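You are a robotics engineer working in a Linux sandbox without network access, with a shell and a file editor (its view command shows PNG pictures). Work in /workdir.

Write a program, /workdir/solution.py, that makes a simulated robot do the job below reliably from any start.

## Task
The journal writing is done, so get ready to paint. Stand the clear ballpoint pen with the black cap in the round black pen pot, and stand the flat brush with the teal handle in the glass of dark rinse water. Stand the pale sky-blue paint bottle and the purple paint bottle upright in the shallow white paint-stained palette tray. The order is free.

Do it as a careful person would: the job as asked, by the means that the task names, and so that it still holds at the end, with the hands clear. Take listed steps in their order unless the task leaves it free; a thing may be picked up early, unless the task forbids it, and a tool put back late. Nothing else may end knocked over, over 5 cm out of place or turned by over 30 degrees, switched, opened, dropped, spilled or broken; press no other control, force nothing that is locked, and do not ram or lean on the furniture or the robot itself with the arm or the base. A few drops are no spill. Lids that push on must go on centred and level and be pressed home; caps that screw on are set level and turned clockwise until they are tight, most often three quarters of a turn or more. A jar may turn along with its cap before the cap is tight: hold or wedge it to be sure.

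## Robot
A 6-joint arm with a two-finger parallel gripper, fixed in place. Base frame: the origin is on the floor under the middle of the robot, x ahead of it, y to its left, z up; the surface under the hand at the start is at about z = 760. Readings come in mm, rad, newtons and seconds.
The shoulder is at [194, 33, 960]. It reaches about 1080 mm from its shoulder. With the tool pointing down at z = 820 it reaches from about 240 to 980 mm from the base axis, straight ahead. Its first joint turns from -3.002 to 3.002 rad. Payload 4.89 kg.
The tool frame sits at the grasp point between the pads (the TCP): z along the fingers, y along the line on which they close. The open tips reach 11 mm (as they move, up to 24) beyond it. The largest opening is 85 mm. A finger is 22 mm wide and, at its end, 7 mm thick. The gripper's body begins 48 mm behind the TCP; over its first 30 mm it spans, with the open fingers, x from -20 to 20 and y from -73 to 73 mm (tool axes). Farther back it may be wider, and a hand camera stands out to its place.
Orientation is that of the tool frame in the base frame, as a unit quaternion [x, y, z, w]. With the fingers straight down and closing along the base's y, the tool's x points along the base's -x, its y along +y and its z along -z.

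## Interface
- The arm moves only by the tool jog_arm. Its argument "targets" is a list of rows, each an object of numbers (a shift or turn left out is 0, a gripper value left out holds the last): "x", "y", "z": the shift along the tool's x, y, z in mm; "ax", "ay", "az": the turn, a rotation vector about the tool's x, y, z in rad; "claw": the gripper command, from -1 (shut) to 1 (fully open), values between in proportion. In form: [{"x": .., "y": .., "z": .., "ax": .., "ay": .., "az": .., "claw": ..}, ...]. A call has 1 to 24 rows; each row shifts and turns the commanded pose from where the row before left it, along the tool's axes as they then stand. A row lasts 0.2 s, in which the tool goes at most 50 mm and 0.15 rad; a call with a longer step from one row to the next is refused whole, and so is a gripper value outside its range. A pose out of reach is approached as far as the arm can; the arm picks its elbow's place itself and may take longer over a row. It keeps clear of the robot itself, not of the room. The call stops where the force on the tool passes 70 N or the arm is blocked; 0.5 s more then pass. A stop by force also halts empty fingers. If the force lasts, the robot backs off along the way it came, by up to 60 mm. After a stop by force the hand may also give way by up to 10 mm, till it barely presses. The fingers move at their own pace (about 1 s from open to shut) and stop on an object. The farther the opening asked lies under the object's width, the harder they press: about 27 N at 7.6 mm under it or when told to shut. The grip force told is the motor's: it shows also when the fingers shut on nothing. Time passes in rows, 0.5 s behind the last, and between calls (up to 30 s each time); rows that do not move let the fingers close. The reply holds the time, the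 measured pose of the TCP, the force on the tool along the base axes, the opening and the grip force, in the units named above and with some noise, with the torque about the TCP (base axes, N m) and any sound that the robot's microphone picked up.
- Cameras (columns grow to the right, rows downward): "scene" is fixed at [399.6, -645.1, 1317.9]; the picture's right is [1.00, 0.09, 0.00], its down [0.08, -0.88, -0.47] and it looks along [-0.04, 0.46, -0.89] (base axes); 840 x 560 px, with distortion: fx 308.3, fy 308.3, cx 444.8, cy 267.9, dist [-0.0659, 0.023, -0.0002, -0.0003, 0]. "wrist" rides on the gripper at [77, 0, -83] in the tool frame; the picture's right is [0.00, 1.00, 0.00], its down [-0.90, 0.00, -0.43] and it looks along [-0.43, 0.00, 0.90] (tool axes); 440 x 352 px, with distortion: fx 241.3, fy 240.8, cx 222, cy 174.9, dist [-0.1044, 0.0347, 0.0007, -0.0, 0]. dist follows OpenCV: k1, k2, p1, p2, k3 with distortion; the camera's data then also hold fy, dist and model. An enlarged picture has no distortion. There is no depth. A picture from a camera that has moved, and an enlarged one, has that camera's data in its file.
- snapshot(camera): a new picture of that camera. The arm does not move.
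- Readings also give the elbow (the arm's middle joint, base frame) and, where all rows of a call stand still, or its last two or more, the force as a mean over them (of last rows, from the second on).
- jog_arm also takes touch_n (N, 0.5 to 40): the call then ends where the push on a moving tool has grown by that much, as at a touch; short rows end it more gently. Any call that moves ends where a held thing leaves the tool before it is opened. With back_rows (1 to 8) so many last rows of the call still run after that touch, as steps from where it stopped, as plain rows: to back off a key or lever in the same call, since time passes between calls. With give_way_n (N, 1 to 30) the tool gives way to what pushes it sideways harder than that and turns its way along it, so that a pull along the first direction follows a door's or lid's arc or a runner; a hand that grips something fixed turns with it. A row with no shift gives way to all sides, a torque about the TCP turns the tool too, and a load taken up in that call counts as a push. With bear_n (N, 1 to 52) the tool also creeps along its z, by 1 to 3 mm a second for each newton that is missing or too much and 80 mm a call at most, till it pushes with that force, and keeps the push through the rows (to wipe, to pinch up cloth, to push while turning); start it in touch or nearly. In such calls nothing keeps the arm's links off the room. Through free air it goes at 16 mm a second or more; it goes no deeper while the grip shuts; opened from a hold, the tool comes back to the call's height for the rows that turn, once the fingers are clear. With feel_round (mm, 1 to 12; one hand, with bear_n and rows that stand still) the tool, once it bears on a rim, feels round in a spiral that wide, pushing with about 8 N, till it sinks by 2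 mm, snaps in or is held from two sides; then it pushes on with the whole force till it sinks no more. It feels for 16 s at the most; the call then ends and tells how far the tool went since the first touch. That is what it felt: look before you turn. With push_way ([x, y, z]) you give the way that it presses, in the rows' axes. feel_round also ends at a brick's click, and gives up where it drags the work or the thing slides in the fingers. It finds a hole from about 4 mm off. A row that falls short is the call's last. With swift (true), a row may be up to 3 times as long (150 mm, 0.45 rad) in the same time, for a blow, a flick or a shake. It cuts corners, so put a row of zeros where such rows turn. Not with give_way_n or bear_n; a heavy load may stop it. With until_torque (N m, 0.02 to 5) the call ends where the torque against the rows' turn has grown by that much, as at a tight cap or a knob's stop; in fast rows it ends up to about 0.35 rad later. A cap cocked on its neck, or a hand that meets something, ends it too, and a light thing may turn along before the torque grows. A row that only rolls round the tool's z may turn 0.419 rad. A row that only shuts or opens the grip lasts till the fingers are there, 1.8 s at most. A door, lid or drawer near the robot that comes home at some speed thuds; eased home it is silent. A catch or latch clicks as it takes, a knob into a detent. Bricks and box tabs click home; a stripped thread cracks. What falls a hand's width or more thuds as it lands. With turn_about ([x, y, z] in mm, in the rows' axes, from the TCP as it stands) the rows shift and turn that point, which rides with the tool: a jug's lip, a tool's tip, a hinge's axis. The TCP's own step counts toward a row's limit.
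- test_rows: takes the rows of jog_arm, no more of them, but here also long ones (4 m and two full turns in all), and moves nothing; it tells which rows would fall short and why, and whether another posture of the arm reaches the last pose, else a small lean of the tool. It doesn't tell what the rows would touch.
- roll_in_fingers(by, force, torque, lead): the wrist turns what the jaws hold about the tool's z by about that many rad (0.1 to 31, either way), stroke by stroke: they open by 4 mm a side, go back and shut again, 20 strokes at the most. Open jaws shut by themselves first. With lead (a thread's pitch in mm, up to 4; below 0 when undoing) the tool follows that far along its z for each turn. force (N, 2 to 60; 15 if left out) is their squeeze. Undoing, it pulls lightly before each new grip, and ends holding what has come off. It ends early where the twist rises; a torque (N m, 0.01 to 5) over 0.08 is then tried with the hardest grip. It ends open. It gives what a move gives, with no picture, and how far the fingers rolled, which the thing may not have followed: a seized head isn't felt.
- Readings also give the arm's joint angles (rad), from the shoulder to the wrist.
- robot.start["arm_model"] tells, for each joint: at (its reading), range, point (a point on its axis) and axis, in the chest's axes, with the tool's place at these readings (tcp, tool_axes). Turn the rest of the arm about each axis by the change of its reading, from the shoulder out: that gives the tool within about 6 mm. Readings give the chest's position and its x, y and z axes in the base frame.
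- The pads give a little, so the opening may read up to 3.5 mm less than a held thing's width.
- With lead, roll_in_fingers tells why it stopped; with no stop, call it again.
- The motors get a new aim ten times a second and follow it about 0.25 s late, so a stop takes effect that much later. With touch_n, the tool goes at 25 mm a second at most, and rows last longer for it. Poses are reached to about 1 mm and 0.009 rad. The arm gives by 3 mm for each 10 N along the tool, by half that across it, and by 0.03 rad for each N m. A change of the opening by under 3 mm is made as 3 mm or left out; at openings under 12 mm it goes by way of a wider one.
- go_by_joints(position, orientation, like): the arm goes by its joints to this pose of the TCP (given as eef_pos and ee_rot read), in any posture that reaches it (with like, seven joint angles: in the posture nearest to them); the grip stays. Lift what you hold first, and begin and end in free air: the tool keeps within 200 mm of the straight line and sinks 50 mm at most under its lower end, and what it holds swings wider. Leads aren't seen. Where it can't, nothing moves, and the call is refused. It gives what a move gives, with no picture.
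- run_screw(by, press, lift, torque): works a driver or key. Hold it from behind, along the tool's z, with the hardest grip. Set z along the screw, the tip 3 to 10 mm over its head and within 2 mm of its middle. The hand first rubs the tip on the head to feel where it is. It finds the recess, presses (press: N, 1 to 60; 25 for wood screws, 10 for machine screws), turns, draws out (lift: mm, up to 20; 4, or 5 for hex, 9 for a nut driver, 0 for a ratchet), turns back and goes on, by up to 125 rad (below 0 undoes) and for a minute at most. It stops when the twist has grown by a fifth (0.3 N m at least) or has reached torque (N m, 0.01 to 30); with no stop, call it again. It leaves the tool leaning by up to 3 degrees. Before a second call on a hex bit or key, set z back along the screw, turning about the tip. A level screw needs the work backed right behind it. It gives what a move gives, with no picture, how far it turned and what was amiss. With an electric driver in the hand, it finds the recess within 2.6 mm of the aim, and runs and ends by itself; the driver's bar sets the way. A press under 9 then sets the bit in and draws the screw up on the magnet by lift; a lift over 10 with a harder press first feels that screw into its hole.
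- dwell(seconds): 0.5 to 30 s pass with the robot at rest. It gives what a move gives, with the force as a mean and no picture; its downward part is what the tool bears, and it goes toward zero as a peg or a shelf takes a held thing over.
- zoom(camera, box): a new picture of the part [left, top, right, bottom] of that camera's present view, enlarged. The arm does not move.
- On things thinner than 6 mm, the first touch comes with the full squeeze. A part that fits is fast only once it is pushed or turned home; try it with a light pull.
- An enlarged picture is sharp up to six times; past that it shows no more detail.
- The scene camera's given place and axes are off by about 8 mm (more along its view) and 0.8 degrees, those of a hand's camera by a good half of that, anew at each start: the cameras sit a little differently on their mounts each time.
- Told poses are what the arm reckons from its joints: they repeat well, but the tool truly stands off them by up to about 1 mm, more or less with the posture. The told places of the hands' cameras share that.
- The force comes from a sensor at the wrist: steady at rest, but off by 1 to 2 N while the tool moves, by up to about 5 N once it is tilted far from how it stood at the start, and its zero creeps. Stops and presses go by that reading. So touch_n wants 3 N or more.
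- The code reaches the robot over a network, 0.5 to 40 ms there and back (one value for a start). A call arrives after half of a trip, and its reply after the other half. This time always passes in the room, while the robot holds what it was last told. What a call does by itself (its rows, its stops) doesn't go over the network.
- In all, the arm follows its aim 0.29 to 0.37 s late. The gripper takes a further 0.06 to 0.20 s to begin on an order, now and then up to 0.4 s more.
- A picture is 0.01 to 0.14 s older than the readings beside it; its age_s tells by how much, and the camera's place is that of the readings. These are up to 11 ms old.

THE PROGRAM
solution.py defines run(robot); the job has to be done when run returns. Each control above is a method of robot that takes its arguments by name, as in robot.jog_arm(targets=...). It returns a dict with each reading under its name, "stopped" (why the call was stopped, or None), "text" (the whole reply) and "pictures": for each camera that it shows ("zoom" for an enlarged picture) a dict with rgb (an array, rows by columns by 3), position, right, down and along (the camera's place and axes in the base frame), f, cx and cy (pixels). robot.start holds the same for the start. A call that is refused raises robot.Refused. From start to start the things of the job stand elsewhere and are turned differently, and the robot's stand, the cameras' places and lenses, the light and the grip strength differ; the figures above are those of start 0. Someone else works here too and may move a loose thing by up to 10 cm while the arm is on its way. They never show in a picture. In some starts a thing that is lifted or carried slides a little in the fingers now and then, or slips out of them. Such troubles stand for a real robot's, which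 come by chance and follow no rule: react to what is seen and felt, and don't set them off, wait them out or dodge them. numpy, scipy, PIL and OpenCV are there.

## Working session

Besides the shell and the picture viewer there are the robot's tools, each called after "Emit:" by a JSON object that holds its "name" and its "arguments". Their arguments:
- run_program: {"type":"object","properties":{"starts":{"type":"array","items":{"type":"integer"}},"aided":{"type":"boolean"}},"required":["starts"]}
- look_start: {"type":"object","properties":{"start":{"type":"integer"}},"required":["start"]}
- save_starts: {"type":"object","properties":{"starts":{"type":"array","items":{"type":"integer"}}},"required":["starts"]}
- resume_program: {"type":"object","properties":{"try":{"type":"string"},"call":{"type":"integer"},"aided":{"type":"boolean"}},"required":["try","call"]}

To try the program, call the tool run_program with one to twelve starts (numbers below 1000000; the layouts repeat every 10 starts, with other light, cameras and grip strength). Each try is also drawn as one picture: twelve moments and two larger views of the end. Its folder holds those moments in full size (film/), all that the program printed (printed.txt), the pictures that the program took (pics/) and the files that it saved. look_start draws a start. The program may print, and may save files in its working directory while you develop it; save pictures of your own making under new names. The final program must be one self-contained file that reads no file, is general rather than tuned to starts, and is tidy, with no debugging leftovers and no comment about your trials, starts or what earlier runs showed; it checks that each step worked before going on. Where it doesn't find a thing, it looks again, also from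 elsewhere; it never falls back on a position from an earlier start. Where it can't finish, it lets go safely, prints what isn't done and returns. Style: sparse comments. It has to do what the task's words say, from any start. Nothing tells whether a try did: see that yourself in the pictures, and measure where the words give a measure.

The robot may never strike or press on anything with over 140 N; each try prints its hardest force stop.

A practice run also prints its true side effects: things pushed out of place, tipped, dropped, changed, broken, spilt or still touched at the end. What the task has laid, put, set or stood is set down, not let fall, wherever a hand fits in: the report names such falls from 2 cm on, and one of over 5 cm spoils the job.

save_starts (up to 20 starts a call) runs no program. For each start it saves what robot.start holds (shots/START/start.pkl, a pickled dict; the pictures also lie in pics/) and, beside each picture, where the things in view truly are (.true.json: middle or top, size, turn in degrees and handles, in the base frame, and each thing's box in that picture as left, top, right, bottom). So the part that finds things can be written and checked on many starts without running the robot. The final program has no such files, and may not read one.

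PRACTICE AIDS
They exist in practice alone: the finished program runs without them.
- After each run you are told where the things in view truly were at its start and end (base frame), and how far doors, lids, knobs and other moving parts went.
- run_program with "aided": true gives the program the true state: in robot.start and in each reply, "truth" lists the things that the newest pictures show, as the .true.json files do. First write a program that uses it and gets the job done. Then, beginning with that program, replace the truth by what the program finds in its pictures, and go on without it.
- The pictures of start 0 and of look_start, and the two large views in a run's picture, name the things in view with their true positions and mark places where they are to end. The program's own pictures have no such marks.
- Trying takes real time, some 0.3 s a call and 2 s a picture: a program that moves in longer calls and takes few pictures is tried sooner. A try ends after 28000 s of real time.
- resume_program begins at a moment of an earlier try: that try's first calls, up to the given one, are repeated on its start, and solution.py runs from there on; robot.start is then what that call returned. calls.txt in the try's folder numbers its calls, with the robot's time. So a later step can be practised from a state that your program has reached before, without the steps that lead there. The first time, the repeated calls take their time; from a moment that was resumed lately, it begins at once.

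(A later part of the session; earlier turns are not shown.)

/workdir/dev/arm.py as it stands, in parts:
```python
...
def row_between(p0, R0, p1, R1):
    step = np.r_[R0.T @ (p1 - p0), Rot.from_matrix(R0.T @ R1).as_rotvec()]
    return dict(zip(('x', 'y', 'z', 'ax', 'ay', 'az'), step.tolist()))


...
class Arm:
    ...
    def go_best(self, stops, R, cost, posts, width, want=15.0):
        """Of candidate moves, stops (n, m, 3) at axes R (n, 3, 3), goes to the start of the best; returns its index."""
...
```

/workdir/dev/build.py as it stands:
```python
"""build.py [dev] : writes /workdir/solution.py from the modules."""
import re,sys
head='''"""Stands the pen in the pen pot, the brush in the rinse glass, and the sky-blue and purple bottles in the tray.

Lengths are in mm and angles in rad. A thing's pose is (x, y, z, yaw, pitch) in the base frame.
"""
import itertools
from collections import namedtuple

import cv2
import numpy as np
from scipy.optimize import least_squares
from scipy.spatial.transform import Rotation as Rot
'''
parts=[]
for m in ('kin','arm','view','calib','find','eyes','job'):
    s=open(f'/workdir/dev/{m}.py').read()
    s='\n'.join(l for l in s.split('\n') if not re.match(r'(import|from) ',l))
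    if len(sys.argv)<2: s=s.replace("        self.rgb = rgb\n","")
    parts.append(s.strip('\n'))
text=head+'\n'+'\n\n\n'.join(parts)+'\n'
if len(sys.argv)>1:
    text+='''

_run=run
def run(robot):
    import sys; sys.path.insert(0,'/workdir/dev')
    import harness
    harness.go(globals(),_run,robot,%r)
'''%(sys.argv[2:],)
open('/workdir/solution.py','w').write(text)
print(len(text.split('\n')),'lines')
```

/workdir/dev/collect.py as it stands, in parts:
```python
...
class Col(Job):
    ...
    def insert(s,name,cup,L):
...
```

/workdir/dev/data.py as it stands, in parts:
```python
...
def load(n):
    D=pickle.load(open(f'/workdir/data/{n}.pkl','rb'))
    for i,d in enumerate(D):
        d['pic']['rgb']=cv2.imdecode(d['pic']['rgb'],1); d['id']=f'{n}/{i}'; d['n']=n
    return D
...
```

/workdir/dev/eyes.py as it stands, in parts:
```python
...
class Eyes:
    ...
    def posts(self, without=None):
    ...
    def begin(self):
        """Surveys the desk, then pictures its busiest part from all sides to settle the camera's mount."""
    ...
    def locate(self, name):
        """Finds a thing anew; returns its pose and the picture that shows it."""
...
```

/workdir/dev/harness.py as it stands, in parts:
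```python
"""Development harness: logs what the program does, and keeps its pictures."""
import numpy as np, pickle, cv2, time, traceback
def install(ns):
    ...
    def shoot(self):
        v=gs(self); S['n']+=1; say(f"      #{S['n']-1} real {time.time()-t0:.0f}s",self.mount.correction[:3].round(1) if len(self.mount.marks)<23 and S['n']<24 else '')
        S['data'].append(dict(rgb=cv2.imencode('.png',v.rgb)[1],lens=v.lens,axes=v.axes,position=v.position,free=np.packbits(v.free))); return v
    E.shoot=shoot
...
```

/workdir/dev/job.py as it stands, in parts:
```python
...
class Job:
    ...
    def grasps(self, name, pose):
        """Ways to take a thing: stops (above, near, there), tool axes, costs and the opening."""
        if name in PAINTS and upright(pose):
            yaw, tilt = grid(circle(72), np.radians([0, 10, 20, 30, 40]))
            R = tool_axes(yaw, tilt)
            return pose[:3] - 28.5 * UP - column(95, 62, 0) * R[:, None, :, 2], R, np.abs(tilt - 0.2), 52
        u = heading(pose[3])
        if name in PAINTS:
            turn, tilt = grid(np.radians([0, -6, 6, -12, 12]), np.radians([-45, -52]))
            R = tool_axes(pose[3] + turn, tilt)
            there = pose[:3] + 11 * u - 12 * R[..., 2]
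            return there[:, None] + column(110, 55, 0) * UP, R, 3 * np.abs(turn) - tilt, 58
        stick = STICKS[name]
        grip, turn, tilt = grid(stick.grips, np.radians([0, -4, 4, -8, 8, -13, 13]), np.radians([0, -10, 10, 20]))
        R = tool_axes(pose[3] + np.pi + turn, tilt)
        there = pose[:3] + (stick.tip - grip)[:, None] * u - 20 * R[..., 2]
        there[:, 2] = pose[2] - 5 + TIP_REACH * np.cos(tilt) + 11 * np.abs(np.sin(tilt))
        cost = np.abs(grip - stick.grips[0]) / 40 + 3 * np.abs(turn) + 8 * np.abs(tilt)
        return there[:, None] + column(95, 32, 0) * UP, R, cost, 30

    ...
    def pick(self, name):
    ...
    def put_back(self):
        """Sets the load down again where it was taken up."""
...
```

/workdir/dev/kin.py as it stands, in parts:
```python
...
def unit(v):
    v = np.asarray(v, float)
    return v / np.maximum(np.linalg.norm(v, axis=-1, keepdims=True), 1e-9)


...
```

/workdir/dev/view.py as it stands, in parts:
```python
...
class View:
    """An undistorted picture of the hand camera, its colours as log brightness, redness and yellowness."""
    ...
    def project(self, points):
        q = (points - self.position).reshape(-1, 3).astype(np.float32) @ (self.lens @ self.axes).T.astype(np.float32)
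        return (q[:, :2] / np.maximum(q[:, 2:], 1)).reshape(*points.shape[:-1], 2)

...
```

View /tmp/m.png

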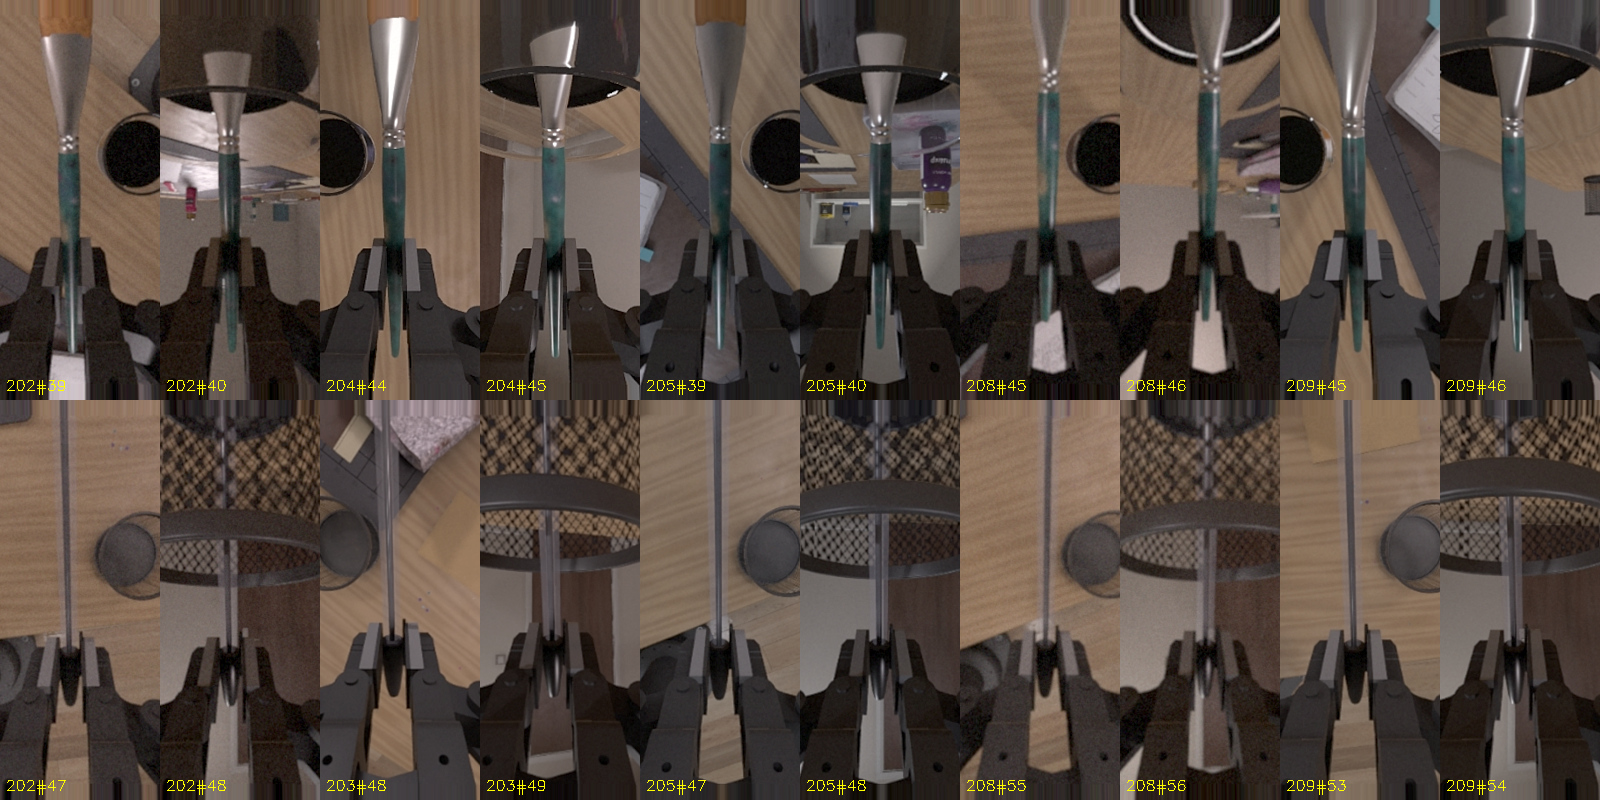

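```bash
cd /workdir; cat > dev/rv.py <<'E'
"""Rebuild Views from a run's views.pkl."""
import sys; sys.path.insert(0,'/workdir/dev')
import pickle,cv2,numpy as np,functools
from eyes import *
@functools.lru_cache(4)
def run(r): return pickle.load(open(f'/workdir/runs/{r}/views.pkl','rb'))
def rv(r,i,free=True):
    d=run(r)[i]; v=View.__new__(View); v.rgb=rgb=cv2.imdecode(d['rgb'],1)
    r_, g, b = np.log(cv2.GaussianBlur(rgb.astype(np.float32), (0, 0), 0.7) + 8).transpose(2, 0, 1)
    v.whole = np.dstack([(r_ + g + b) / 3, r_ - g, g - b]); v.lens,v.axes,v.position=d['lens'],d['axes'],d['position']
    v.free=np.unpackbits(d['free'])[:rgb.shape[0]*rgb.shape[1]].reshape(rgb.shape[:2]).astype(bool)
    v.colours=np.where(v.free[...,None],v.whole,np.float32('nan')) if free else v.whole
    if 'pose' in d: v.pose=d['pose']
    v.extra=d
    return v
E
cat > /tmp/a.py <<'E'
import sys; sys.path.insert(0,'/workdir/dev')
from rv import *
ims=[]
for r,i in [('016_start202',47),('016_start205',47),('016_start208',55),('016_start209',53),('016_start202',39),('016_start205',39),('016_start204',44),('016_start209',45)]:
    v=rv(r,i)
    # nominal camera in tool axes
    axes=np.array([[0,1,0],[-0.9,0,-0.43],[-0.43,0,0.9]]); axes=unit(axes); pos=np.array([77,0,-83.])
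    v.axes,v.position=axes,pos
    x=np.arange(105,-90,-0.2); y=np.arange(-16,16,0.2)
    P=np.stack(np.broadcast_arrays(x[:,None],y,19.5),-1)
    im=cv2.remap(v.rgb,v.project(P),None,cv2.INTER_CUBIC)[...,::-1]
    im=np.ascontiguousarray((255*(im/255.)**0.7).astype(np.uint8))
    for k in range(100,-90,-10): cv2.putText(im,str(k),(0,int((105-k)*5)+4),0,0.35,(0,255,255),1)
    ims.append(im)
cv2.imwrite('/tmp/m.png',np.hstack(ims))
E
python /tmp/a.py; sed -n '/>> stand_stick (brush/,/>> is_home/p' runs/016_start208/log.txt | cut -c1-150
```

```text
>> stand_stick (brush)
      t=237.3 p=[532.1, -199.5, 966.3] a=[-8.0, -14.0] w=8.8 F=[0.1, 0.6, -0.7]  
      #45 real 277s 
   examine (glass [487.4, -127.0, 840.0, 0.0, 90.0]) -> (0.95 [487.6, -126.7, 840.0, 0.0, 90.0] _)
   locate (glass) -> ([487.6, -126.7, 840.0, 0.0, 90.0] _)
      t=242.4 p=[501.4, -181.7, 997.5] a=[-75.0, 59.0] w=8.8 F=[0.2, 0.2, -2.1]  
      t=244.5 p=[501.9, -182.1, 964.1] a=[-75.0, 59.0] w=8.8 F=[0.8, -0.3, -2.1]  
      t=247.1 p=[496.6, -161.2, 918.9] a=[-75.0, 59.0] w=8.8 F=[0.3, 0.4, -2.1]  
      #46 real 288s 
   flanks 0.0
      t=249.2 p=[502.1, -182.1, 972.1] a=[-75.0, 59.0] w=8.8 F=[0.3, 0.5, -1.8]  
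      t=254.2 p=[461.7, -207.9, 966.2] a=[-157.0, -14.0] w=8.0 F=[1.2, 0.2, 0.4]  
      #47 real 296s 
   examine (glass [487.6, -126.7, 840.0, 0.0, 90.0]) -> (0.98 [487.6, -127.5, 840.0, 0.0, 90.0] _)
   locate (glass) -> ([487.6, -127.5, 840.0, 0.0, 90.0] _)
      t=258.6 p=[436.3, -152.1, 997.4] a=[-155.0, 59.0] w=8.0 F=[0.7, 1.4, -0.9]  
      t=260.7 p=[436.1, -152.0, 964.8] a=[-155.0, 59.0] w=8.0 F=[0.8, 0.8, 0.4]  
      t=263.3 p=[455.3, -142.7, 919.2] a=[-155.0, 59.0] w=8.0 F=[0.6, 0.3, -0.3]  
      #48 real 309s 
   flanks 0.0
      t=267.8 p=[454.9, -142.8, 899.8] a=[-155.0, 59.0] w=8.0 F=[0.7, 1.1, -0.5] stopped in row 15: TOUCH 
      t=270.1 p=[455.7, -143.4, 901.5] a=[-155.0, 59.0] w=31.7 F=[0.3, 1.2, -0.6]  
      t=271.5 p=[506.3, -119.3, 934.8] a=[-155.0, 59.0] w=31.7 F=[0.2, 0.8, -0.3]  
   stand_stick (brush) -> None
>> is_home (brush)
```

View /tmp/m.png

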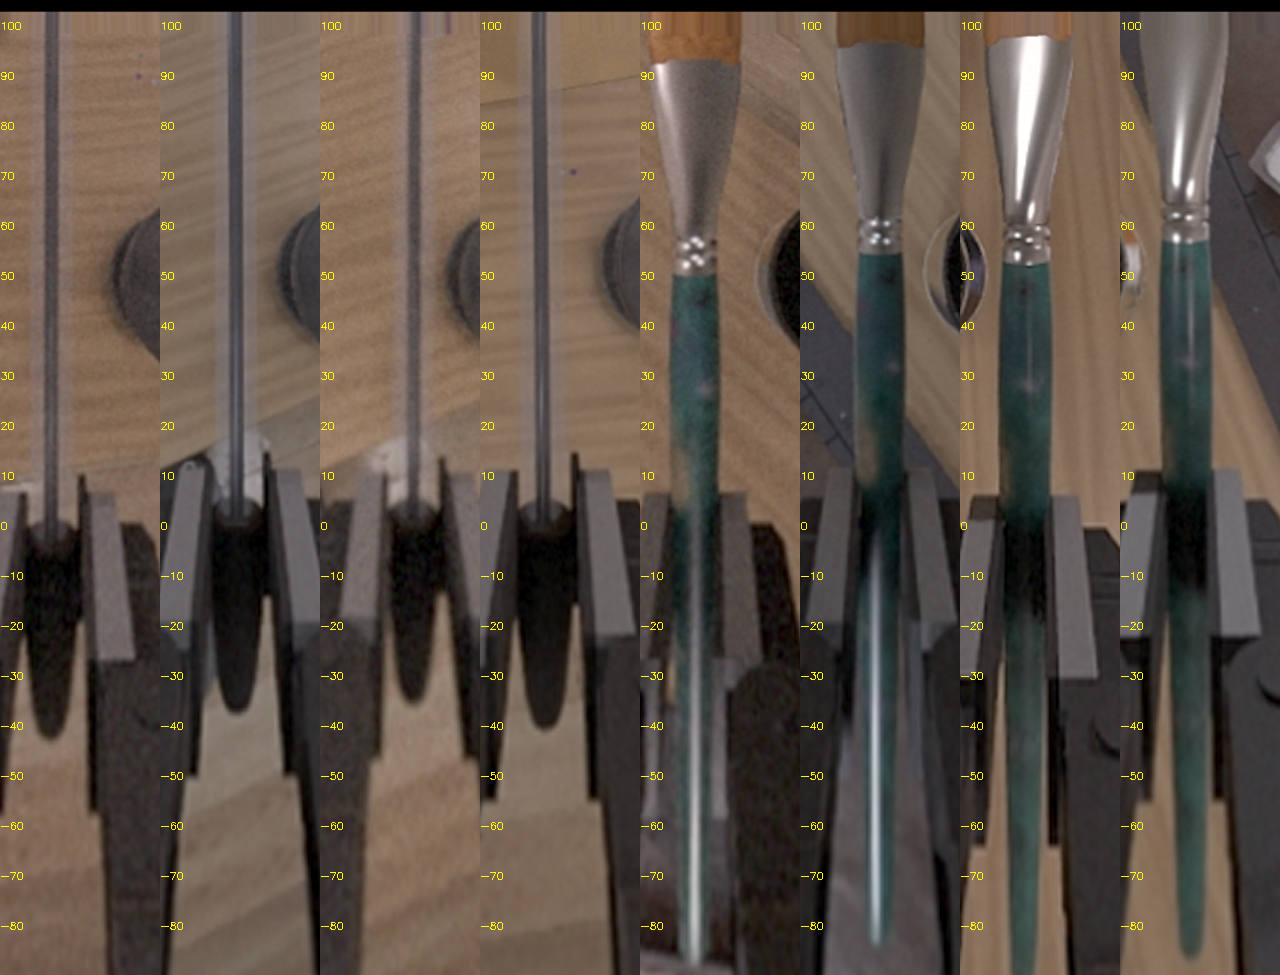

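```bash
cd /workdir; grep -n -E 'LOST|!!' runs/016_start2*/log.txt | cut -c1-150; grep -B12 -A16 LOST runs/016_start209/log.txt | grep -v real | cut -c1-150; python - <<'E'
s=open('/workdir/dev/harness.py').read()
s=s.replace("free=np.packbits(v.free)))","free=np.packbits(v.free),pose=v.pose,told=v.told,width=self.arm.width,load=self.arm.load and tuple(self.arm.load),note=S.get('note'),truth=S.get('truth')))")
open('/workdir/dev/harness.py','w').write(s)
E
cat > dev/p_held.py <<'E'
"""Collects pictures of sticks held at known angles."""
import numpy as np, cv2, pickle
def patch(ns,S,robot):
    J=ns['Job']; g=ns['grid']; rng=np.random.default_rng(int(abs(robot.start['pictures']['wrist']['f'])*1000))
    zooms=[]
    def work(self):
        eyes,arm=self.eyes,self.arm
        eyes.begin()
        for n in ('pot','glass'): eyes.locate(n)
        for name in ('brush','pen'):
            for th in (0,10,20,30,42):
                def grid(*a):
                    if len(a)==3 and a[0] is ns['STICKS'][name].grips: a=(a[0],a[1],np.radians([-th]))
                    return g(*a)
                ns['grid']=grid
                try:
                    self.pick(name)
                    S['note']=(name,th,'look')
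                    cup,_=eyes.locate(ns['HOMES'][name]); load=arm.load
                    for k in range(2):
                        yaw=ns['circle'](36); R=ns['tool_axes'](yaw,load.tilt); over=cup[:3]-R@load.end
                        arm.go_best((over+25*ns['UP'])[:,None],R,rng.random(36)*2,eyes.posts(),30)
                        S['note']=(name,th,'over'); eyes.shoot()
                        z=robot.zoom(camera='wrist',box=[110,0,330,176])['pictures']['zoom']
                        S['data'][-1]['zoom']={k:(cv2.imencode('.png',v)[1] if k=='rgb' else v) for k,v in z.items()}
                    S['note']=None
                    self.put_back()
                except ns['Trouble'] as e:
                    print(name,th,e); S['note']=None
                    if arm.load: self.put_back()
    J.work=work
E
cd dev; python build.py dev p_held
```

```text
runs/016_start204/log.txt:162:  !! examine (glass [269.8, -349.4, 840.0, 0.0, 90.0]) Dropped('the brush slipped out of the fingers')
runs/016_start204/log.txt:163:  !! locate (glass) Dropped('the brush slipped out of the fingers')
runs/016_start204/log.txt:164:  !! stand_stick (brush) Dropped('the brush slipped out of the fingers')
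runs/016_start208/log.txt:67:  !! examine (tray [439.6, 81.1, 777.0, 301.8, 0.0]) Dropped('the blue slipped out of the fingers')
runs/016_start208/log.txt:68:  !! locate (tray) Dropped('the blue slipped out of the fingers')
runs/016_start208/log.txt:69:  !! stand_bottle (blue) Dropped('the blue slipped out of the fingers')
runs/016_start209/log.txt:73:   follow_up tray (0.77 [345.6, 252.4, 777.0, 160.7, 0.0]) LOST
runs/016_start209/log.txt:163:   follow_up brush (0.10 [461.2, -215.6, 766.0, 79.8, 0.0]) LOST
      t=103.0 p=[825.4, 252.2, 821.6] a=[-58.0, 10.0] w=52.4 F=[-0.3, -0.6, 1.1]  
      t=104.5 p=[825.4, 252.2, 821.7] a=[-58.0, 10.0] w=34.0 F=[0.1, -0.7, 0.9]  
      t=106.0 p=[825.1, 251.7, 881.9] a=[-58.0, 10.0] w=34.0 F=[-0.4, -0.4, -0.7]  
   pick (blue) -> None
>> stand_bottle (blue)
      t=110.1 p=[422.7, 323.9, 965.1] a=[-8.0, -13.0] w=34.0 F=[0.9, 1.4, -1.0]  
   examine (tray [361.1, 246.9, 777.0, 158.3, 0.0]) -> (0.99 [360.4, 247.0, 777.0, 157.9, 0.0] _)
   locate (tray) -> ([360.4, 247.0, 777.0, 157.9, 0.0] _)
      t=113.2 p=[395.7, 232.9, 937.5] a=[-35.0, 10.0] w=34.0 F=[-0.1, 0.1, -0.3]  
      t=117.5 p=[396.9, 233.0, 849.7] a=[-35.0, 10.0] w=34.0 F=[0.4, -0.7, -0.4]  
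   follow_up tray (0.77 [345.6, 252.4, 777.0, 160.7, 0.0]) LOST
      t=120.0 p=[396.6, 232.9, 936.3] a=[-35.0, 10.0] w=34.0 F=[-0.3, -0.5, -0.6]  
      t=121.7 p=[459.3, 258.3, 964.8] a=[-53.0, -13.0] w=34.0 F=[0.4, 0.9, -1.1]  
   examine (tray [360.4, 247.0, 777.0, 157.9, 0.0]) -> (0.88 [359.4, 247.6, 777.0, 338.0, 0.0] _)
   locate (tray) -> ([359.4, 247.6, 777.0, 338.0, 0.0] _)
      t=124.7 p=[396.0, 233.6, 936.6] a=[-35.0, 10.0] w=34.0 F=[-0.1, -0.6, -0.1]  
      t=129.0 p=[396.7, 233.3, 849.5] a=[-35.0, 10.0] w=34.0 F=[0.0, -0.1, 0.4]  
   follow_up tray (0.76 [351.5, 250.3, 777.0, 341.0, 0.0]) ok
      t=133.2 p=[397.4, 232.8, 822.4] a=[-35.0, 10.0] w=34.0 F=[-0.2, 0.1, 1.0] stopped in row 13: TOUCH 
      t=134.7 p=[397.4, 232.8, 822.4] a=[-35.0, 10.0] w=55.3 F=[-0.1, 0.3, 0.4]  
      t=136.1 p=[387.6, 239.6, 886.4] a=[-35.0, 10.0] w=55.3 F=[-0.1, -0.1, 0.7]  
   stand_bottle (blue) -> None
>> is_home (blue)
      t=137.8 p=[392.1, 205.2, 966.3] a=[-53.0, -14.0] w=85.1 F=[0.4, 1.3, -0.5]  
--
   is_home (brush) -> False
>> pick (brush)
      t=197.6 p=[507.9, -239.9, 965.6] a=[-53.0, -14.0] w=85.1 F=[1.2, 1.1, -0.5]  
   examine (brush [476.1, -195.7, 766.0, 78.0, 0.0]) -> (0.99 [477.3, -197.3, 766.0, 76.7, 0.0] _)
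   locate (brush) -> ([477.3, -197.3, 766.0, 76.7, 0.0] _)
      t=201.0 p=[471.3, -217.7, 880.1] a=[-103.0, -0.0] w=85.1 F=[0.4, 0.4, 0.1]  
   follow_up brush (1.00 [476.8, -199.9, 766.0, 76.6, 0.0]) ok
      t=203.5 p=[470.6, -220.2, 880.1] a=[-103.0, -0.0] w=29.5 F=[0.9, 0.8, 0.6]  
      t=206.8 p=[470.9, -220.3, 817.9] a=[-103.0, -0.0] w=29.5 F=[0.7, 0.2, 0.5]  
   follow_up brush (0.10 [461.2, -215.6, 766.0, 79.8, 0.0]) LOST
      t=209.0 p=[470.8, -220.4, 881.1] a=[-103.0, -0.0] w=29.5 F=[0.3, 0.1, 0.2]  
      t=210.7 p=[442.2, -243.3, 967.0] a=[-128.0, -14.0] w=85.1 F=[0.5, 0.4, -0.1]  
      t=213.2 p=[415.7, -298.8, 966.3] a=[-128.0, -14.0] w=85.1 F=[0.5, 0.4, 0.1]  
   examine (brush [476.8, -199.9, 766.0, 76.6, 0.0]) -> (1.00 [451.0, -255.3, 766.0, 76.2, 0.0] _)
   locate (brush) -> ([451.0, -255.3, 766.0, 76.2, 0.0] _)
      t=216.2 p=[444.4, -274.3, 880.6] a=[-104.0, -0.0] w=85.1 F=[0.2, 0.5, 0.3]  
   follow_up brush (0.99 [451.5, -255.1, 766.0, 75.7, 0.0]) ok
      t=218.7 p=[445.1, -275.3, 880.8] a=[-104.0, -0.0] w=30.1 F=[-0.2, 0.7, 0.3]  
      t=222.0 p=[445.1, -274.9, 818.5] a=[-104.0, -0.0] w=30.1 F=[0.5, 0.3, 1.1]  
   follow_up brush (0.93 [451.3, -256.9, 766.0, 75.7, 0.0]) ok
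      t=224.7 p=[445.2, -275.1, 800.5] a=[-104.0, -0.0] w=30.1 F=[0.3, 0.7, 0.7]  
      t=228.1 p=[445.6, -275.5, 783.8] a=[-104.0, 0.0] w=30.1 F=[0.5, 0.5, 0.9] stopped in row 15: TOUCH 
1084 lines
```

Emit:
{"name": "run_program", "arguments": {"starts": [200,202,205,207], "aided": true}}

```text
start 200: the program crashed; ended at 227 s after 269 calls; force stops 0; side effects: flat brush is still touched; picture: runs/017_start200/film.png
truly, at the start (base frame, mm): ballpoint pen middle [363.0, -661.0, 768.0], turned -175.0 degrees; pen pot middle [161.0, -467.0, 809.0], turned -179.0 degrees; flat brush middle [14.0, -586.0, 765.0], turned 49.0 degrees; rinse glass middle [424.0, -341.0, 800.0], turned 29.0 degrees; paint bottle middle [867.0, -438.0, 807.0], turned 37.0 degrees; palette tray top [606.0, -57.0, 764.0], turned -112.0 degrees; paint bottle middle [869.0, -473.0, 807.0], turned -73.0 degrees; pebble picture offcut middle [718.0, -202.0, 764.0], its own corners [[713.0, -180.0, 764.0], [700.0, -189.0, 764.0], [723.0, -223.0, 763.0], [736.0, -214.0, 764.0]], 100% lying open; palette tray middle [606.0, -57.0, 769.0], turned -112.0 degrees; cream paper sheet middle [781.0, -198.0, 763.0], its own corners [[776.0, -102.0, 763.0], [687.0, -181.0, 763.0], [786.0, -293.0, 763.0], [876.0, -214.0, 763.0]], 100% lying open; night picture middle [788.0, -209.0, 764.0], its own corners [[798.0, -171.0, 764.0], [749.0, -205.0, 764.0], [777.0, -246.0, 764.0], [827.0, -212.0, 764.0]], 100% lying open
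truly, at the end (base frame, mm): ballpoint pen middle [363.0, -661.0, 768.0], turned -175.0 degrees; pen pot middle [161.0, -467.0, 809.0], turned -179.0 degrees; flat brush middle [-68.0, -637.0, 824.0], turned 49.0 degrees; rinse glass middle [424.0, -341.0, 800.0], turned 29.0 degrees; paint bottle middle [867.0, -438.0, 807.0], turned 37.0 degrees; palette tray top [606.0, -57.0, 764.0], turned -112.0 degrees; paint bottle middle [869.0, -473.0, 807.0], turned -73.0 degrees; kraft art board middle [125.0, -839.0, 761.0], turned -42.0 degrees; pen cap middle [295.0, -669.0, 769.0], turned -175.0 degrees; paint towel middle [333.0, -798.0, 774.0], its own corners [[364.0, -690.0, 766.0], [353.0, -693.0, 772.0], [343.0, -685.0, 776.0], [368.0, -695.0, 783.0]], 27% lying open
truly, parts that move: journal front pages turns from 0 (shut) to 183 (open) degrees: 180.8 at the start, 180.8 to 180.8 on the way, 180.8 at the end; blue paint flip lid turns from 0 (shut) to 150 (open) degrees: -0 at the start, -0 to -0 on the way, -0 at the end; pink clip jaw turns from 0 (shut) to 34 (open) degrees: 11.9 at the start, 11.9 to 11.9 on the way, 11.9 at the end; pink paint flip lid turns from 0 (shut) to 150 (open) degrees: -0 at the start, -0 to -0 on the way, -0 at the end; purple paint flip lid turns from 0 (shut) to 150 (open) degrees: -0 at the start, -0 to -0 on the way, -0 at the end; written journal page turns from 0 (shut) to 181 (open) degrees: -0 at the start, -0 to -0 on the way, -0 at the end
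Traceback (most recent call last):
  File "solution.py", line 1083, in run
    harness.go(globals(),_run,robot,['p_held'])
    ~~~~~~~~~~^^^^^^^^^^^^^^^^^^^^^^^^^^^^^^^^^
  File "/workdir/dev/harness.py", line 56, in go
    try: run(robot)
         ~~~^^^^^^^
  File "solution.py", line 1070, in run
    stage()
    ~~~~~^^
  File "/workdir/dev/p_held.py", line 19, in work
    cup,_=eyes.locate(ns['HOMES'][name]); load=arm.load
          ~~~~~~~~~~~^^^^^^^^^^^^^^^^^^^
  File "/workdir/dev/harness.py", line 16, in h
    try: r=g(self,*a,**k)
           ~^^^^^^^^^^^^^
  File "solution.py", line 816, in locate
    for batch, places in enumerate(self.leads(name)):
                         ~~~~~~~~~^^^^^^^^^^^^^^^^^^
  File "solution.py", line 807, in leads
    yield ranked([self.look_at(self.arm.easy_reach(last), yaw + turn, 0, 450) for turn in (0, np.pi)])
                               ~~~~~~~~~~~~~~~~~~~^^^^^^
  File "solution.py", line 198, in easy_reach
    out = (p - self.chain.base) * [1, 1, 0]
           ~~^~~~~~~~~~~~~~~~~
ValueError: operands could not be broadcast together with shapes (5,) (3,)

start 202: the program ran to its end; ended at 557 s after 392 calls; force stops 0; side effects: none; picture: runs/017_start202/film.png
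truly, at the start (base frame, mm): ballpoint pen middle [724.0, -261.0, 768.0], turned -130.0 degrees; pen pot middle [455.0, -536.0, 809.0], turned 73.0 degrees; flat brush middle [494.0, -277.0, 765.0], turned -174.0 degrees; rinse glass middle [417.0, -156.0, 800.0], turned 93.0 degrees; paint bottle middle [923.0, 253.0, 807.0], turned 82.0 degrees; palette tray top [449.0, 186.0, 764.0], turned -106.0 degrees; paint bottle middle [949.0, 230.0, 807.0], turned -28.0 degrees; pen cap middle [681.0, -315.0, 769.0], turned -130.0 degrees; paint towel middle [800.0, -379.0, 774.0], its own corners [[745.0, -281.0, 766.0], [740.0, -290.0, 772.0], [727.0, -292.0, 776.0], [752.0, -282.0, 783.0]], 27% lying open
truly, at the end (base frame, mm): ballpoint pen middle [726.0, -263.0, 768.0], turned -136.0 degrees; pen pot middle [455.0, -536.0, 809.0], turned 73.0 degrees; flat brush middle [451.0, -322.0, 765.0], turned -179.0 degrees; rinse glass middle [417.0, -156.0, 800.0], turned 93.0 degrees; paint bottle middle [923.0, 253.0, 807.0], turned 82.0 degrees; paint bottle middle [949.0, 230.0, 807.0], turned -28.0 degrees; pen cap middle [678.0, -312.0, 769.0], turned -136.0 degrees; paint towel middle [800.0, -379.0, 774.0], its own corners [[745.0, -281.0, 766.0], [740.0, -290.0, 772.0], [727.0, -292.0, 776.0], [752.0, -282.0, 783.0]], 27% lying open; kraft art board middle [682.0, -555.0, 761.0], turned 3.0 degrees; written journal page middle [862.0, -139.0, 775.0], turned to -0.0 degrees (shut 0.0, open 181.0); blank journal page middle [862.0, -139.0, 775.0], turned to -0.0 degrees (shut 0.0, open 181.0); art journal middle [865.0, -139.0, 769.0], turned -61.0 degrees; cling stamp middle [937.0, -255.0, 769.0], turned -90.0 degrees; journal front pages middle [797.0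, -21.0, 771.0], turned to 180.8 degrees (shut 0.0, open 183.0); heart stamp set middle [1004.0, -265.0, 789.0], turned -89.0 degrees; stamp case lid middle [1010.0, -301.0, 784.0], turned to -0.0 degrees (shut 0.0, open 175.0)
truly, parts that move: journal front pages turns from 0 (shut) to 183 (open) degrees: 180.8 at the start, 180.8 to 180.8 on the way, 180.8 at the end; blue paint flip lid turns from 0 (shut) to 150 (open) degrees: -0 at the start, -0 to -0 on the way, -0 at the end; purple paint flip lid turns from 0 (shut) to 150 (open) degrees: -0 at the start, -0 to -0 on the way, -0 at the end; pink clip jaw turns from 0 (shut) to 34 (open) degrees: 11.9 at the start, 11.9 to 11.9 on the way, 11.9 at the end; pink paint flip lid turns from 0 (shut) to 150 (open) degrees: -0 at the start, -0 to -0 on the way, -0 at the end; written journal page turns from 0 (shut) to 181 (open) degrees: -0 at the start, -0 to -0 on the way, -0 at the end; stamp case lid turns from 0 (shut) to 175 (open) degrees: -0 at the start, -0 to -0 on the way, -0 at the end; blank journal page turns from 0 (shut) to 181 (open) degrees: -0 at the start, -0 to -0 on the way, -0 at the end
Not done: the sky-blue bottle is not standing in the tray.
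Not done: the purple bottle is not standing in the tray.
Not done: the brush is not standing in the glass.
Not done: the pen is not standing in the pot.

start 205: the program ran to its end; ended at 528 s after 394 calls; force stops 0; side effects: none; picture: runs/017_start205/film.png
truly, at the start (base frame, mm): ballpoint pen middle [674.0, -211.0, 768.0], turned -130.0 degrees; pen pot middle [368.0, -457.0, 809.0], turned 174.0 degrees; flat brush middle [391.0, -219.0, 765.0], turned -127.0 degrees; rinse glass middle [490.0, 86.0, 800.0], turned -87.0 degrees; paint bottle middle [873.0, 303.0, 807.0], turned 82.0 degrees; palette tray top [434.0, 318.0, 764.0], turned -82.0 degrees; paint bottle middle [899.0, 280.0, 807.0], turned -28.0 degrees; pen cap middle [631.0, -265.0, 769.0], turned -130.0 degrees; paint towel middle [750.0, -329.0, 774.0], its own corners [[695.0, -231.0, 766.0], [690.0, -240.0, 772.0], [677.0, -242.0, 776.0], [702.0, -232.0, 783.0]], 27% lying open
truly, at the end (base frame, mm): ballpoint pen middle [673.0, -208.0, 768.0], turned -137.0 degrees; pen pot middle [368.0, -457.0, 809.0], turned 174.0 degrees; flat brush middle [383.0, -213.0, 765.0], turned -128.0 degrees; rinse glass middle [490.0, 86.0, 800.0], turned -87.0 degrees; paint bottle middle [873.0, 303.0, 807.0], turned 82.0 degrees; palette tray top [434.0, 318.0, 764.0], turned -82.0 degrees; paint bottle middle [899.0, 280.0, 807.0], turned -28.0 degrees; pen cap middle [623.0, -256.0, 769.0], turned -137.0 degrees; paint towel middle [750.0, -329.0, 774.0], its own corners [[695.0, -231.0, 766.0], [690.0, -240.0, 772.0], [677.0, -242.0, 776.0], [702.0, -232.0, 783.0]], 27% lying open; kraft art board middle [632.0, -505.0, 761.0], turned 3.0 degrees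; written journal page middle [812.0, -89.0, 775.0], turned to -0.0 degrees (shut 0.0, open 181.0); blank journal page middle [812.0, -89.0, 775.0], turned to -0.0 degrees (shut 0.0, open 181.0); art journal middle [815.0, -89.0, 769.0], turned -61.0 degrees; cling stamp middle [887.0, -205.0, 769.0], turned -90.0 degrees; journal front pages middle [748.0, 29.0, 771.0], turned to 180.8 degrees (shut 0.0, open 183.0); heart stamp set middle [954.0, -215.0, 789.0], turned -89.0 degrees
truly, parts that move: journal front pages turns from 0 (shut) to 183 (open) degrees: 180.8 at the start, 180.8 to 180.8 on the way, 180.8 at the end; written journal page turns from 0 (shut) to 181 (open) degrees: -0 at the start, -0 to -0 on the way, -0 at the end; blue paint flip lid turns from 0 (shut) to 150 (open) degrees: -0 at the start, -0 to -0 on the way, -0 at the end; pink paint flip lid turns from 0 (shut) to 150 (open) degrees: -0 at the start, -0 to -0 on the way, -0 at the end; purple paint flip lid turns from 0 (shut) to 150 (open) degrees: -0 at the start, -0 to -0 on the way, -0 at the end; pink clip jaw turns from 0 (shut) to 34 (open) degrees: 11.9 at the start, 11.9 to 11.9 on the way, 11.9 at the end; stamp case lid turns from 0 (shut) to 175 (open) degrees: -0 at the start, -0 to -0 on the way, -0 at the end; heat tool switch slides from 0 (shut) to 12 (open) mm: 0 at the start, 0 to 0 on the way, 0 at the end
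Not done: the sky-blue bottle is not standing in the tray.
Not done: the purple bottle is not standing in the tray.
Not done: the brush is not standing in the glass.
Not done: the pen is not standing in the pot.

start 207: the program ran to its end; ended at 589 s after 402 calls; force stops 0; side effects: none; picture: runs/017_start207/film.png
truly, at the start (base frame, mm): ballpoint pen middle [624.0, -261.0, 768.0], turned -130.0 degrees; pen pot middle [384.0, -568.0, 809.0], turned -1.0 degrees; flat brush middle [298.0, -370.0, 765.0], turned -75.0 degrees; rinse glass middle [348.0, -79.0, 800.0], turned 60.0 degrees; paint bottle middle [823.0, 253.0, 807.0], turned 82.0 degrees; palette tray top [386.0, 229.0, 764.0], turned -82.0 degrees; paint bottle middle [849.0, 230.0, 807.0], turned -28.0 degrees; journal front pages middle [697.0, -21.0, 771.0], turned to 180.8 degrees (shut 0.0, open 183.0); written journal page middle [762.0, -139.0, 775.0], turned to -0.0 degrees (shut 0.0, open 181.0); pink clip jaw middle [771.0, 74.0, 783.0], turned to 11.9 degrees (shut 0.0, open 34.0); art journal middle [765.0, -139.0, 769.0], turned -61.0 degrees; pink clip middle [773.0, 75.0, 771.0], turned -136.0 degrees; pen cap middle [581.0, -315.0, 769.0], turned -130.0 degrees; pink paint flip lid middle [866.0, 199.0, 859.0], turned to -0.0 degrees (shut 0.0, open 150.0); paint bottle cap middle [866.0, 199.0, 848.0], turned -15.0 degrees; blue paint flip lid middle [823.0, 253.0, 859.0], turned to -0.0 degrees (shut 0.0, open 150.0)
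truly, at the end (base frame, mm): ballpoint pen middle [623.0, -258.0, 768.0], turned -138.0 degrees; pen pot middle [384.0, -568.0, 809.0], turned -1.0 degrees; flat brush middle [283.0, -372.0, 765.0], turned -94.0 degrees; rinse glass middle [348.0, -79.0, 800.0], turned 60.0 degrees; palette tray top [386.0, 229.0, 764.0], turned -82.0 degrees; pen cap middle [573.0, -305.0, 769.0], turned -138.0 degrees; paint towel middle [700.0, -379.0, 774.0], its own corners [[645.0, -281.0, 766.0], [640.0, -290.0, 772.0], [627.0, -292.0, 776.0], [652.0, -282.0, 783.0]], 27% lying open; kraft art board middle [582.0, -555.0, 761.0], turned 3.0 degrees; written journal page middle [762.0, -139.0, 775.0], turned to -0.0 degrees (shut 0.0, open 181.0); blank journal page middle [762.0, -139.0, 775.0], turned to -0.0 degrees (shut 0.0, open 181.0); art journal middle [765.0, -139.0, 769.0], turned -61.0 degrees; cling stamp middle [837.0, -255.0, 769.0], turned -90.0 degrees; journal front pages middle [697.0, -21.0, 771.0], turned to 180.8 degrees (shut 0.0, open 183.0); heart stamp set middle [904.0, -265.0, 789.0], turned -89.0 degrees; stamp case lid middle [910.0, -301.0, 784.0], turned to -0.0 degrees (shut 0.0, open 175.0); rose stamp set middle [909.0, -254.0, 787.0], turned -92.0 degrees
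truly, parts that move: journal front pages turns from 0 (shut) to 183 (open) degrees: 180.8 at the start, 180.8 to 180.8 on the way, 180.8 at the end; written journal page turns from 0 (shut) to 181 (open) degrees: -0 at the start, -0 to -0 on the way, -0 at the end; pink clip jaw turns from 0 (shut) to 34 (open) degrees: 11.9 at the start, 11.9 to 11.9 on the way, 11.9 at the end; pink paint flip lid turns from 0 (shut) to 150 (open) degrees: -0 at the start, -0 to -0 on the way, -0 at the end; blue paint flip lid turns from 0 (shut) to 150 (open) degrees: -0 at the start, -0 to -0 on the way, -0 at the end; purple paint flip lid turns from 0 (shut) to 150 (open) degrees: -0 at the start, -0 to -0 on the way, -0 at the end; stamp case lid turns from 0 (shut) to 175 (open) degrees: -0 at the start, -0 to -0 on the way, -0 at the end; heat tool switch slides from 0 (shut) to 12 (open) mm: 0 at the start, 0 to 0 on the way, 0 at the end
Not done: the sky-blue bottle is not standing in the tray.
Not done: the purple bottle is not standing in the tray.
Not done: the brush is not standing in the glass.
Not done: the pen is not standing in the pot.
```

```bash
cd /workdir; tail -40 runs/017_start200/log.txt | cut -c1-160; python - <<'E'
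import pickle
for s in (200,202,205,207):
    d=pickle.load(open(f'/workdir/runs/017_start{s}/views.pkl','rb'))
    print(s,[(i,x['note'][0][0],x['note'][1],x['width']) for i,x in enumerate(d) if x['note'] and x['note'][2]=='look'])
print(d[-1].get('zoom',{}).keys(), {k:v for k,v in d[-1]['zoom'].items() if k!='rgb'}); import cv2; print(cv2.imdecode(d[-1]['zoom']['rgb'],1).shape)
E
```

```text
      #28 real 154s 
>> put_back ()
      t=172.8 p=[1.5, -603.7, 855.6] a=[-130.0, -10.0] w=9.2 F=[0.4, 0.2, -0.6]  
      t=177.4 p=[1.6, -604.6, 785.6] a=[-130.0, -10.0] w=9.2 F=[0.4, 0.4, 1.4] stopped in row 20: TOUCH 
      t=179.2 p=[1.6, -604.6, 785.7] a=[-130.0, -10.0] w=29.6 F=[0.3, 0.5, -0.1]  
      t=180.7 p=[-6.3, -612.7, 850.3] a=[-130.0, -10.0] w=29.6 F=[0.8, -0.2, -0.5]  
   put_back () -> None
>> pick (brush)
      t=183.5 p=[35.7, -635.3, 966.4] a=[-68.0, -14.0] w=85.3 F=[0.3, -0.4, -0.8]  
      #29 real 168s 
   examine (brush [15.4, -585.6, 766.0, 49.1, 0.0]) -> (0.87 [14.8, -587.3, 766.0, 50.1, 0.0] _)
   locate (brush) -> ([14.8, -587.3, 766.0, 50.1, 0.0] _)
      t=187.3 p=[-2.0, -607.5, 883.0] a=[-130.0, -20.0] w=85.3 F=[0.4, -0.3, -0.4]  
      #30 real 171s 
   follow_up brush (0.88 [14.9, -587.4, 766.0, 50.3, 0.0]) ok
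      t=190.0 p=[-1.9, -607.5, 883.0] a=[-130.0, -20.0] w=30.4 F=[0.4, -0.1, -0.2]  
      t=193.3 p=[-2.4, -607.7, 818.9] a=[-130.0, -20.0] w=30.4 F=[0.0, -0.4, -0.4]  
      #31 real 175s 
   follow_up brush (0.00 [10.8, -590.7, 766.0, 50.0, 0.0]) LOST
      t=195.7 p=[-2.6, -607.6, 882.1] a=[-130.0, -20.0] w=30.4 F=[0.9, -0.4, -0.7]  
      t=198.3 p=[35.7, -636.9, 965.8] a=[-68.0, -14.0] w=85.3 F=[0.4, -0.4, -0.3]  
      #32 real 180s 
      t=201.4 p=[-15.1, -659.1, 965.7] a=[-22.0, -14.0] w=85.3 F=[0.9, 0.7, 0.0]  
      #33 real 184s 
   examine (brush [14.9, -587.4, 766.0, 50.3, 0.0]) -> (0.89 [-68.9, -637.5, 766.0, 49.4, 0.0] _)
   locate (brush) -> ([-68.9, -637.5, 766.0, 49.4, 0.0] _)
      t=206.7 p=[-85.9, -657.8, 881.8] a=[-131.0, -20.0] w=85.3 F=[0.6, 0.2, -0.4]  
      #34 real 189s 
   follow_up brush (0.89 [-69.1, -637.7, 766.0, 49.5, 0.0]) ok
      t=209.4 p=[-86.8, -657.9, 881.9] a=[-131.0, -20.0] w=30.4 F=[0.4, -0.1, -0.4]  
      t=212.7 p=[-87.0, -658.0, 818.4] a=[-131.0, -20.0] w=30.4 F=[0.1, -0.1, 0.1]  
      #35 real 193s 
   follow_up brush (0.88 [-66.5, -634.8, 766.0, 49.9, 0.0]) ok
      t=215.5 p=[-86.9, -658.0, 799.8] a=[-131.0, -20.0] w=30.4 F=[0.9, 0.0, -0.5]  
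      t=218.6 p=[-86.7, -657.8, 785.7] a=[-130.0, -20.0] w=30.4 F=[0.9, 0.3, 0.8] stopped in row 13: TOUCH 
      t=221.1 p=[-86.6, -658.0, 786.7] a=[-130.0, -20.0] w=8.4 F=[0.5, 0.0, -0.6]  
      t=222.7 p=[-86.6, -658.2, 846.6] a=[-130.0, -20.0] w=8.4 F=[0.7, 0.0, -0.5]  
   pick (brush) -> None
  !! examine (glass [424.1, -340.6, 840.0, 0.0, 90.0]) Trouble('there is no way for the arm')
  !! locate (glass) ValueError('operands could not be broadcast together with shapes (5,) (3,) ')
200 [(20, 'b', 0, 9.2), (26, 'b', 10, 9.2)]
202 [(20, 'b', 0, 9.4), (26, 'b', 10, 9.1), (32, 'b', 20, 8.4), (42, 'b', 30, 8.4), (48, 'b', 42, 8.4), (54, 'p', 0, 12.9), (60, 'p', 10, 12.9), (66, 'p', 20, 12.9), (72, 'p', 30, 12.9), (78, 'p', 42, 12.9)]
205 [(20, 'b', 0, 9.5), (26, 'b', 10, 9.2), (32, 'b', 20, 8.8), (38, 'b', 30, 8.3), (44, 'b', 42, 8.3), (50, 'p', 0, 12.8), (56, 'p', 10, 12.8), (62, 'p', 20, 12.8), (68, 'p', 30, 12.8), (74, 'p', 42, 12.8)]
207 [(20, 'b', 0, 8.8), (26, 'b', 10, 9.2), (32, 'b', 20, 8.8), (38, 'b', 30, 8.5), (44, 'b', 42, 8.5), (50, 'p', 0, 12.9), (56, 'p', 10, 12.9), (62, 'p', 20, 12.9), (68, 'p', 30, 12.9), (74, 'p', 42, 12.9)]
dict_keys(['position', 'right', 'down', 'along', 'f', 'cx', 'cy', 'age_s', 'rgb']) {'position': array([ 357.5, -536.1, 1071.7]), 'right': array([0.8223, 0.569 , 0.0026]), 'down': array([ 0.415 , -0.6029,  0.6814]), 'along': array([ 0.3892, -0.5592, -0.7319]), 'f': 448.5, 'cx': 224.0, 'cy': 348.6, 'age_s': 0.023}
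(351, 440, 3)
```

```bash
cd /workdir; tail -5 runs/017_start200/calls.txt | cut -c1-600; grep -c test_rows runs/017_start200/calls.txt; grep -n jog_arm runs/017_start200/calls.txt | tail -2 | cut -c1-300; grep -c test_rows runs/016_start*/calls.txt
```

```text
265 227.1 s test_rows
266 227.2 s test_rows
267 227.2 s test_rows
268 227.2 s test_rows
269 227.3 s test_rows
128
168:168 221.1 s jog_arm
169:169 222.7 s jog_arm
runs/016_start202/calls.txt:29
runs/016_start203/calls.txt:34
runs/016_start204/calls.txt:29
runs/016_start205/calls.txt:24
runs/016_start206/calls.txt:27
runs/016_start207/calls.txt:32
runs/016_start208/calls.txt:35
runs/016_start209/calls.txt:35
```

```bash
cd /workdir; cat > solution.py <<'E'
import sys; sys.path.insert(0,'/workdir/dev')
from arm import *
import pickle
def run(robot):
    print(robot.start.keys(), robot.start['joint angles'], robot.start['elbow'])
    p=np.array(robot.start['eef_pos']); R=Rot.from_quat(robot.start['ee_rot']).as_matrix()
    def t(tag,d,R1=None):
        poses=[(p+np.array(d)*s,R) for s in np.linspace(0,1,7)]
        print(tag,robot.test_rows(targets=[row_between(*a,*b) for a,b in zip(poses,poses[1:])])[:420])
    t('up',[0,0,150]); t('x+',[100,0,0]); t('x+ up',[70,0,150]); t('y-',[0,-100,0]); t('x+40 up60',[70,40,100]);t('down',[0,0,-50])
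E

```

```text
(no output)
```

Emit:
{"name": "resume_program", "arguments": {"try": "runs/017_start200", "call": 169}}

```text
start 200: the program crashed; ended at 223 s after 1 calls; force stops 0; side effects: flat brush is still touched; picture: runs/018_start200/film.png
truly, at the start (base frame, mm): ballpoint pen middle [363.0, -661.0, 768.0], turned -175.0 degrees; pen pot middle [161.0, -467.0, 809.0], turned -179.0 degrees; flat brush middle [14.0, -586.0, 765.0], turned 49.0 degrees; rinse glass middle [424.0, -341.0, 800.0], turned 29.0 degrees; paint bottle middle [867.0, -438.0, 807.0], turned 37.0 degrees; palette tray top [606.0, -57.0, 764.0], turned -112.0 degrees; paint bottle middle [869.0, -473.0, 807.0], turned -73.0 degrees; pebble picture offcut middle [718.0, -202.0, 764.0], its own corners [[713.0, -180.0, 764.0], [700.0, -189.0, 764.0], [723.0, -223.0, 763.0], [736.0, -214.0, 764.0]], 100% lying open; palette tray middle [606.0, -57.0, 769.0], turned -112.0 degrees; cream paper sheet middle [781.0, -198.0, 763.0], its own corners [[776.0, -102.0, 763.0], [687.0, -181.0, 763.0], [786.0, -293.0, 763.0], [876.0, -214.0, 763.0]], 100% lying open; night picture middle [788.0, -209.0, 764.0], its own corners [[798.0, -171.0, 764.0], [749.0, -205.0, 764.0], [777.0, -246.0, 764.0], [827.0, -212.0, 764.0]], 100% lying open
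truly, at the end (base frame, mm): ballpoint pen middle [363.0, -661.0, 768.0], turned -175.0 degrees; pen pot middle [161.0, -467.0, 809.0], turned -179.0 degrees; flat brush middle [-68.0, -637.0, 825.0], turned 49.0 degrees; rinse glass middle [424.0, -341.0, 800.0], turned 29.0 degrees; paint bottle middle [867.0, -438.0, 807.0], turned 37.0 degrees; palette tray top [606.0, -57.0, 764.0], turned -112.0 degrees; paint bottle middle [869.0, -473.0, 807.0], turned -73.0 degrees; kraft art board middle [125.0, -839.0, 761.0], turned -42.0 degrees; pen cap middle [295.0, -669.0, 769.0], turned -175.0 degrees; paint towel middle [333.0, -798.0, 774.0], its own corners [[364.0, -690.0, 766.0], [353.0, -693.0, 772.0], [343.0, -685.0, 776.0], [368.0, -695.0, 783.0]], 27% lying open
truly, parts that move: journal front pages turns from 0 (shut) to 183 (open) degrees: 180.8 at the start, 180.8 to 180.8 on the way, 180.8 at the end; blue paint flip lid turns from 0 (shut) to 150 (open) degrees: -0 at the start, -0 to -0 on the way, -0 at the end; pink clip jaw turns from 0 (shut) to 34 (open) degrees: 11.9 at the start, 11.9 to 11.9 on the way, 11.9 at the end; pink paint flip lid turns from 0 (shut) to 150 (open) degrees: -0 at the start, -0 to -0 on the way, -0 at the end; purple paint flip lid turns from 0 (shut) to 150 (open) degrees: -0 at the start, -0 to -0 on the way, -0 at the end; written journal page turns from 0 (shut) to 181 (open) degrees: -0 at the start, -0 to -0 on the way, -0 at the end
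dict_keys(['stopped', 'text', 't', 'eef_pos', 'ee_rot', 'contact_force', 'torque', 'width', 'gripper_force', 'joint angles', 'elbow', "joints allow a turn about the tool's z of", 'chest position', 'chest axes', 'pictures', 'arm_model']) [-2.023, 0.74, 0.0, 1.269, 1.672, 1.482, 0.239] [-59.0, -261.2, 1274.2]
Traceback (most recent call last):
  File "solution.py", line 10, in run
    t('up',[0,0,150]); t('x+',[100,0,0]); t('x+ up',[70,0,150]); t('y-',[0,-100,0]); t('x+40 up60',[70,40,100]);t('down',[0,0,-50])
    ~^^^^^^^^^^^^^^^^
  File "solution.py", line 9, in t
    print(tag,robot.test_rows(targets=[row_between(*a,*b) for a,b in zip(poses,poses[1:])])[:420])
              ~~~~~~~~~~~~~~~~~~~~~~~~~~~~~~~~~~~~~~~~~~~~~~~~~~~~~~~~~~~~~~~~~~~~~~~~~~~~~^^^^^^
KeyError: slice(None, 420, None)
```

```bash
cd /workdir; sed -i 's/\])\[:420\])/]))/' solution.py; tail -3 solution.py
```

```text
        poses=[(p+np.array(d)*s,R) for s in np.linspace(0,1,7)]
        print(tag,robot.test_rows(targets=[row_between(*a,*b) for a,b in zip(poses,poses[1:])]))
    t('up',[0,0,150]); t('x+',[100,0,0]); t('x+ up',[70,0,150]); t('y-',[0,-100,0]); t('x+40 up60',[70,40,100]);t('down',[0,0,-50])
```

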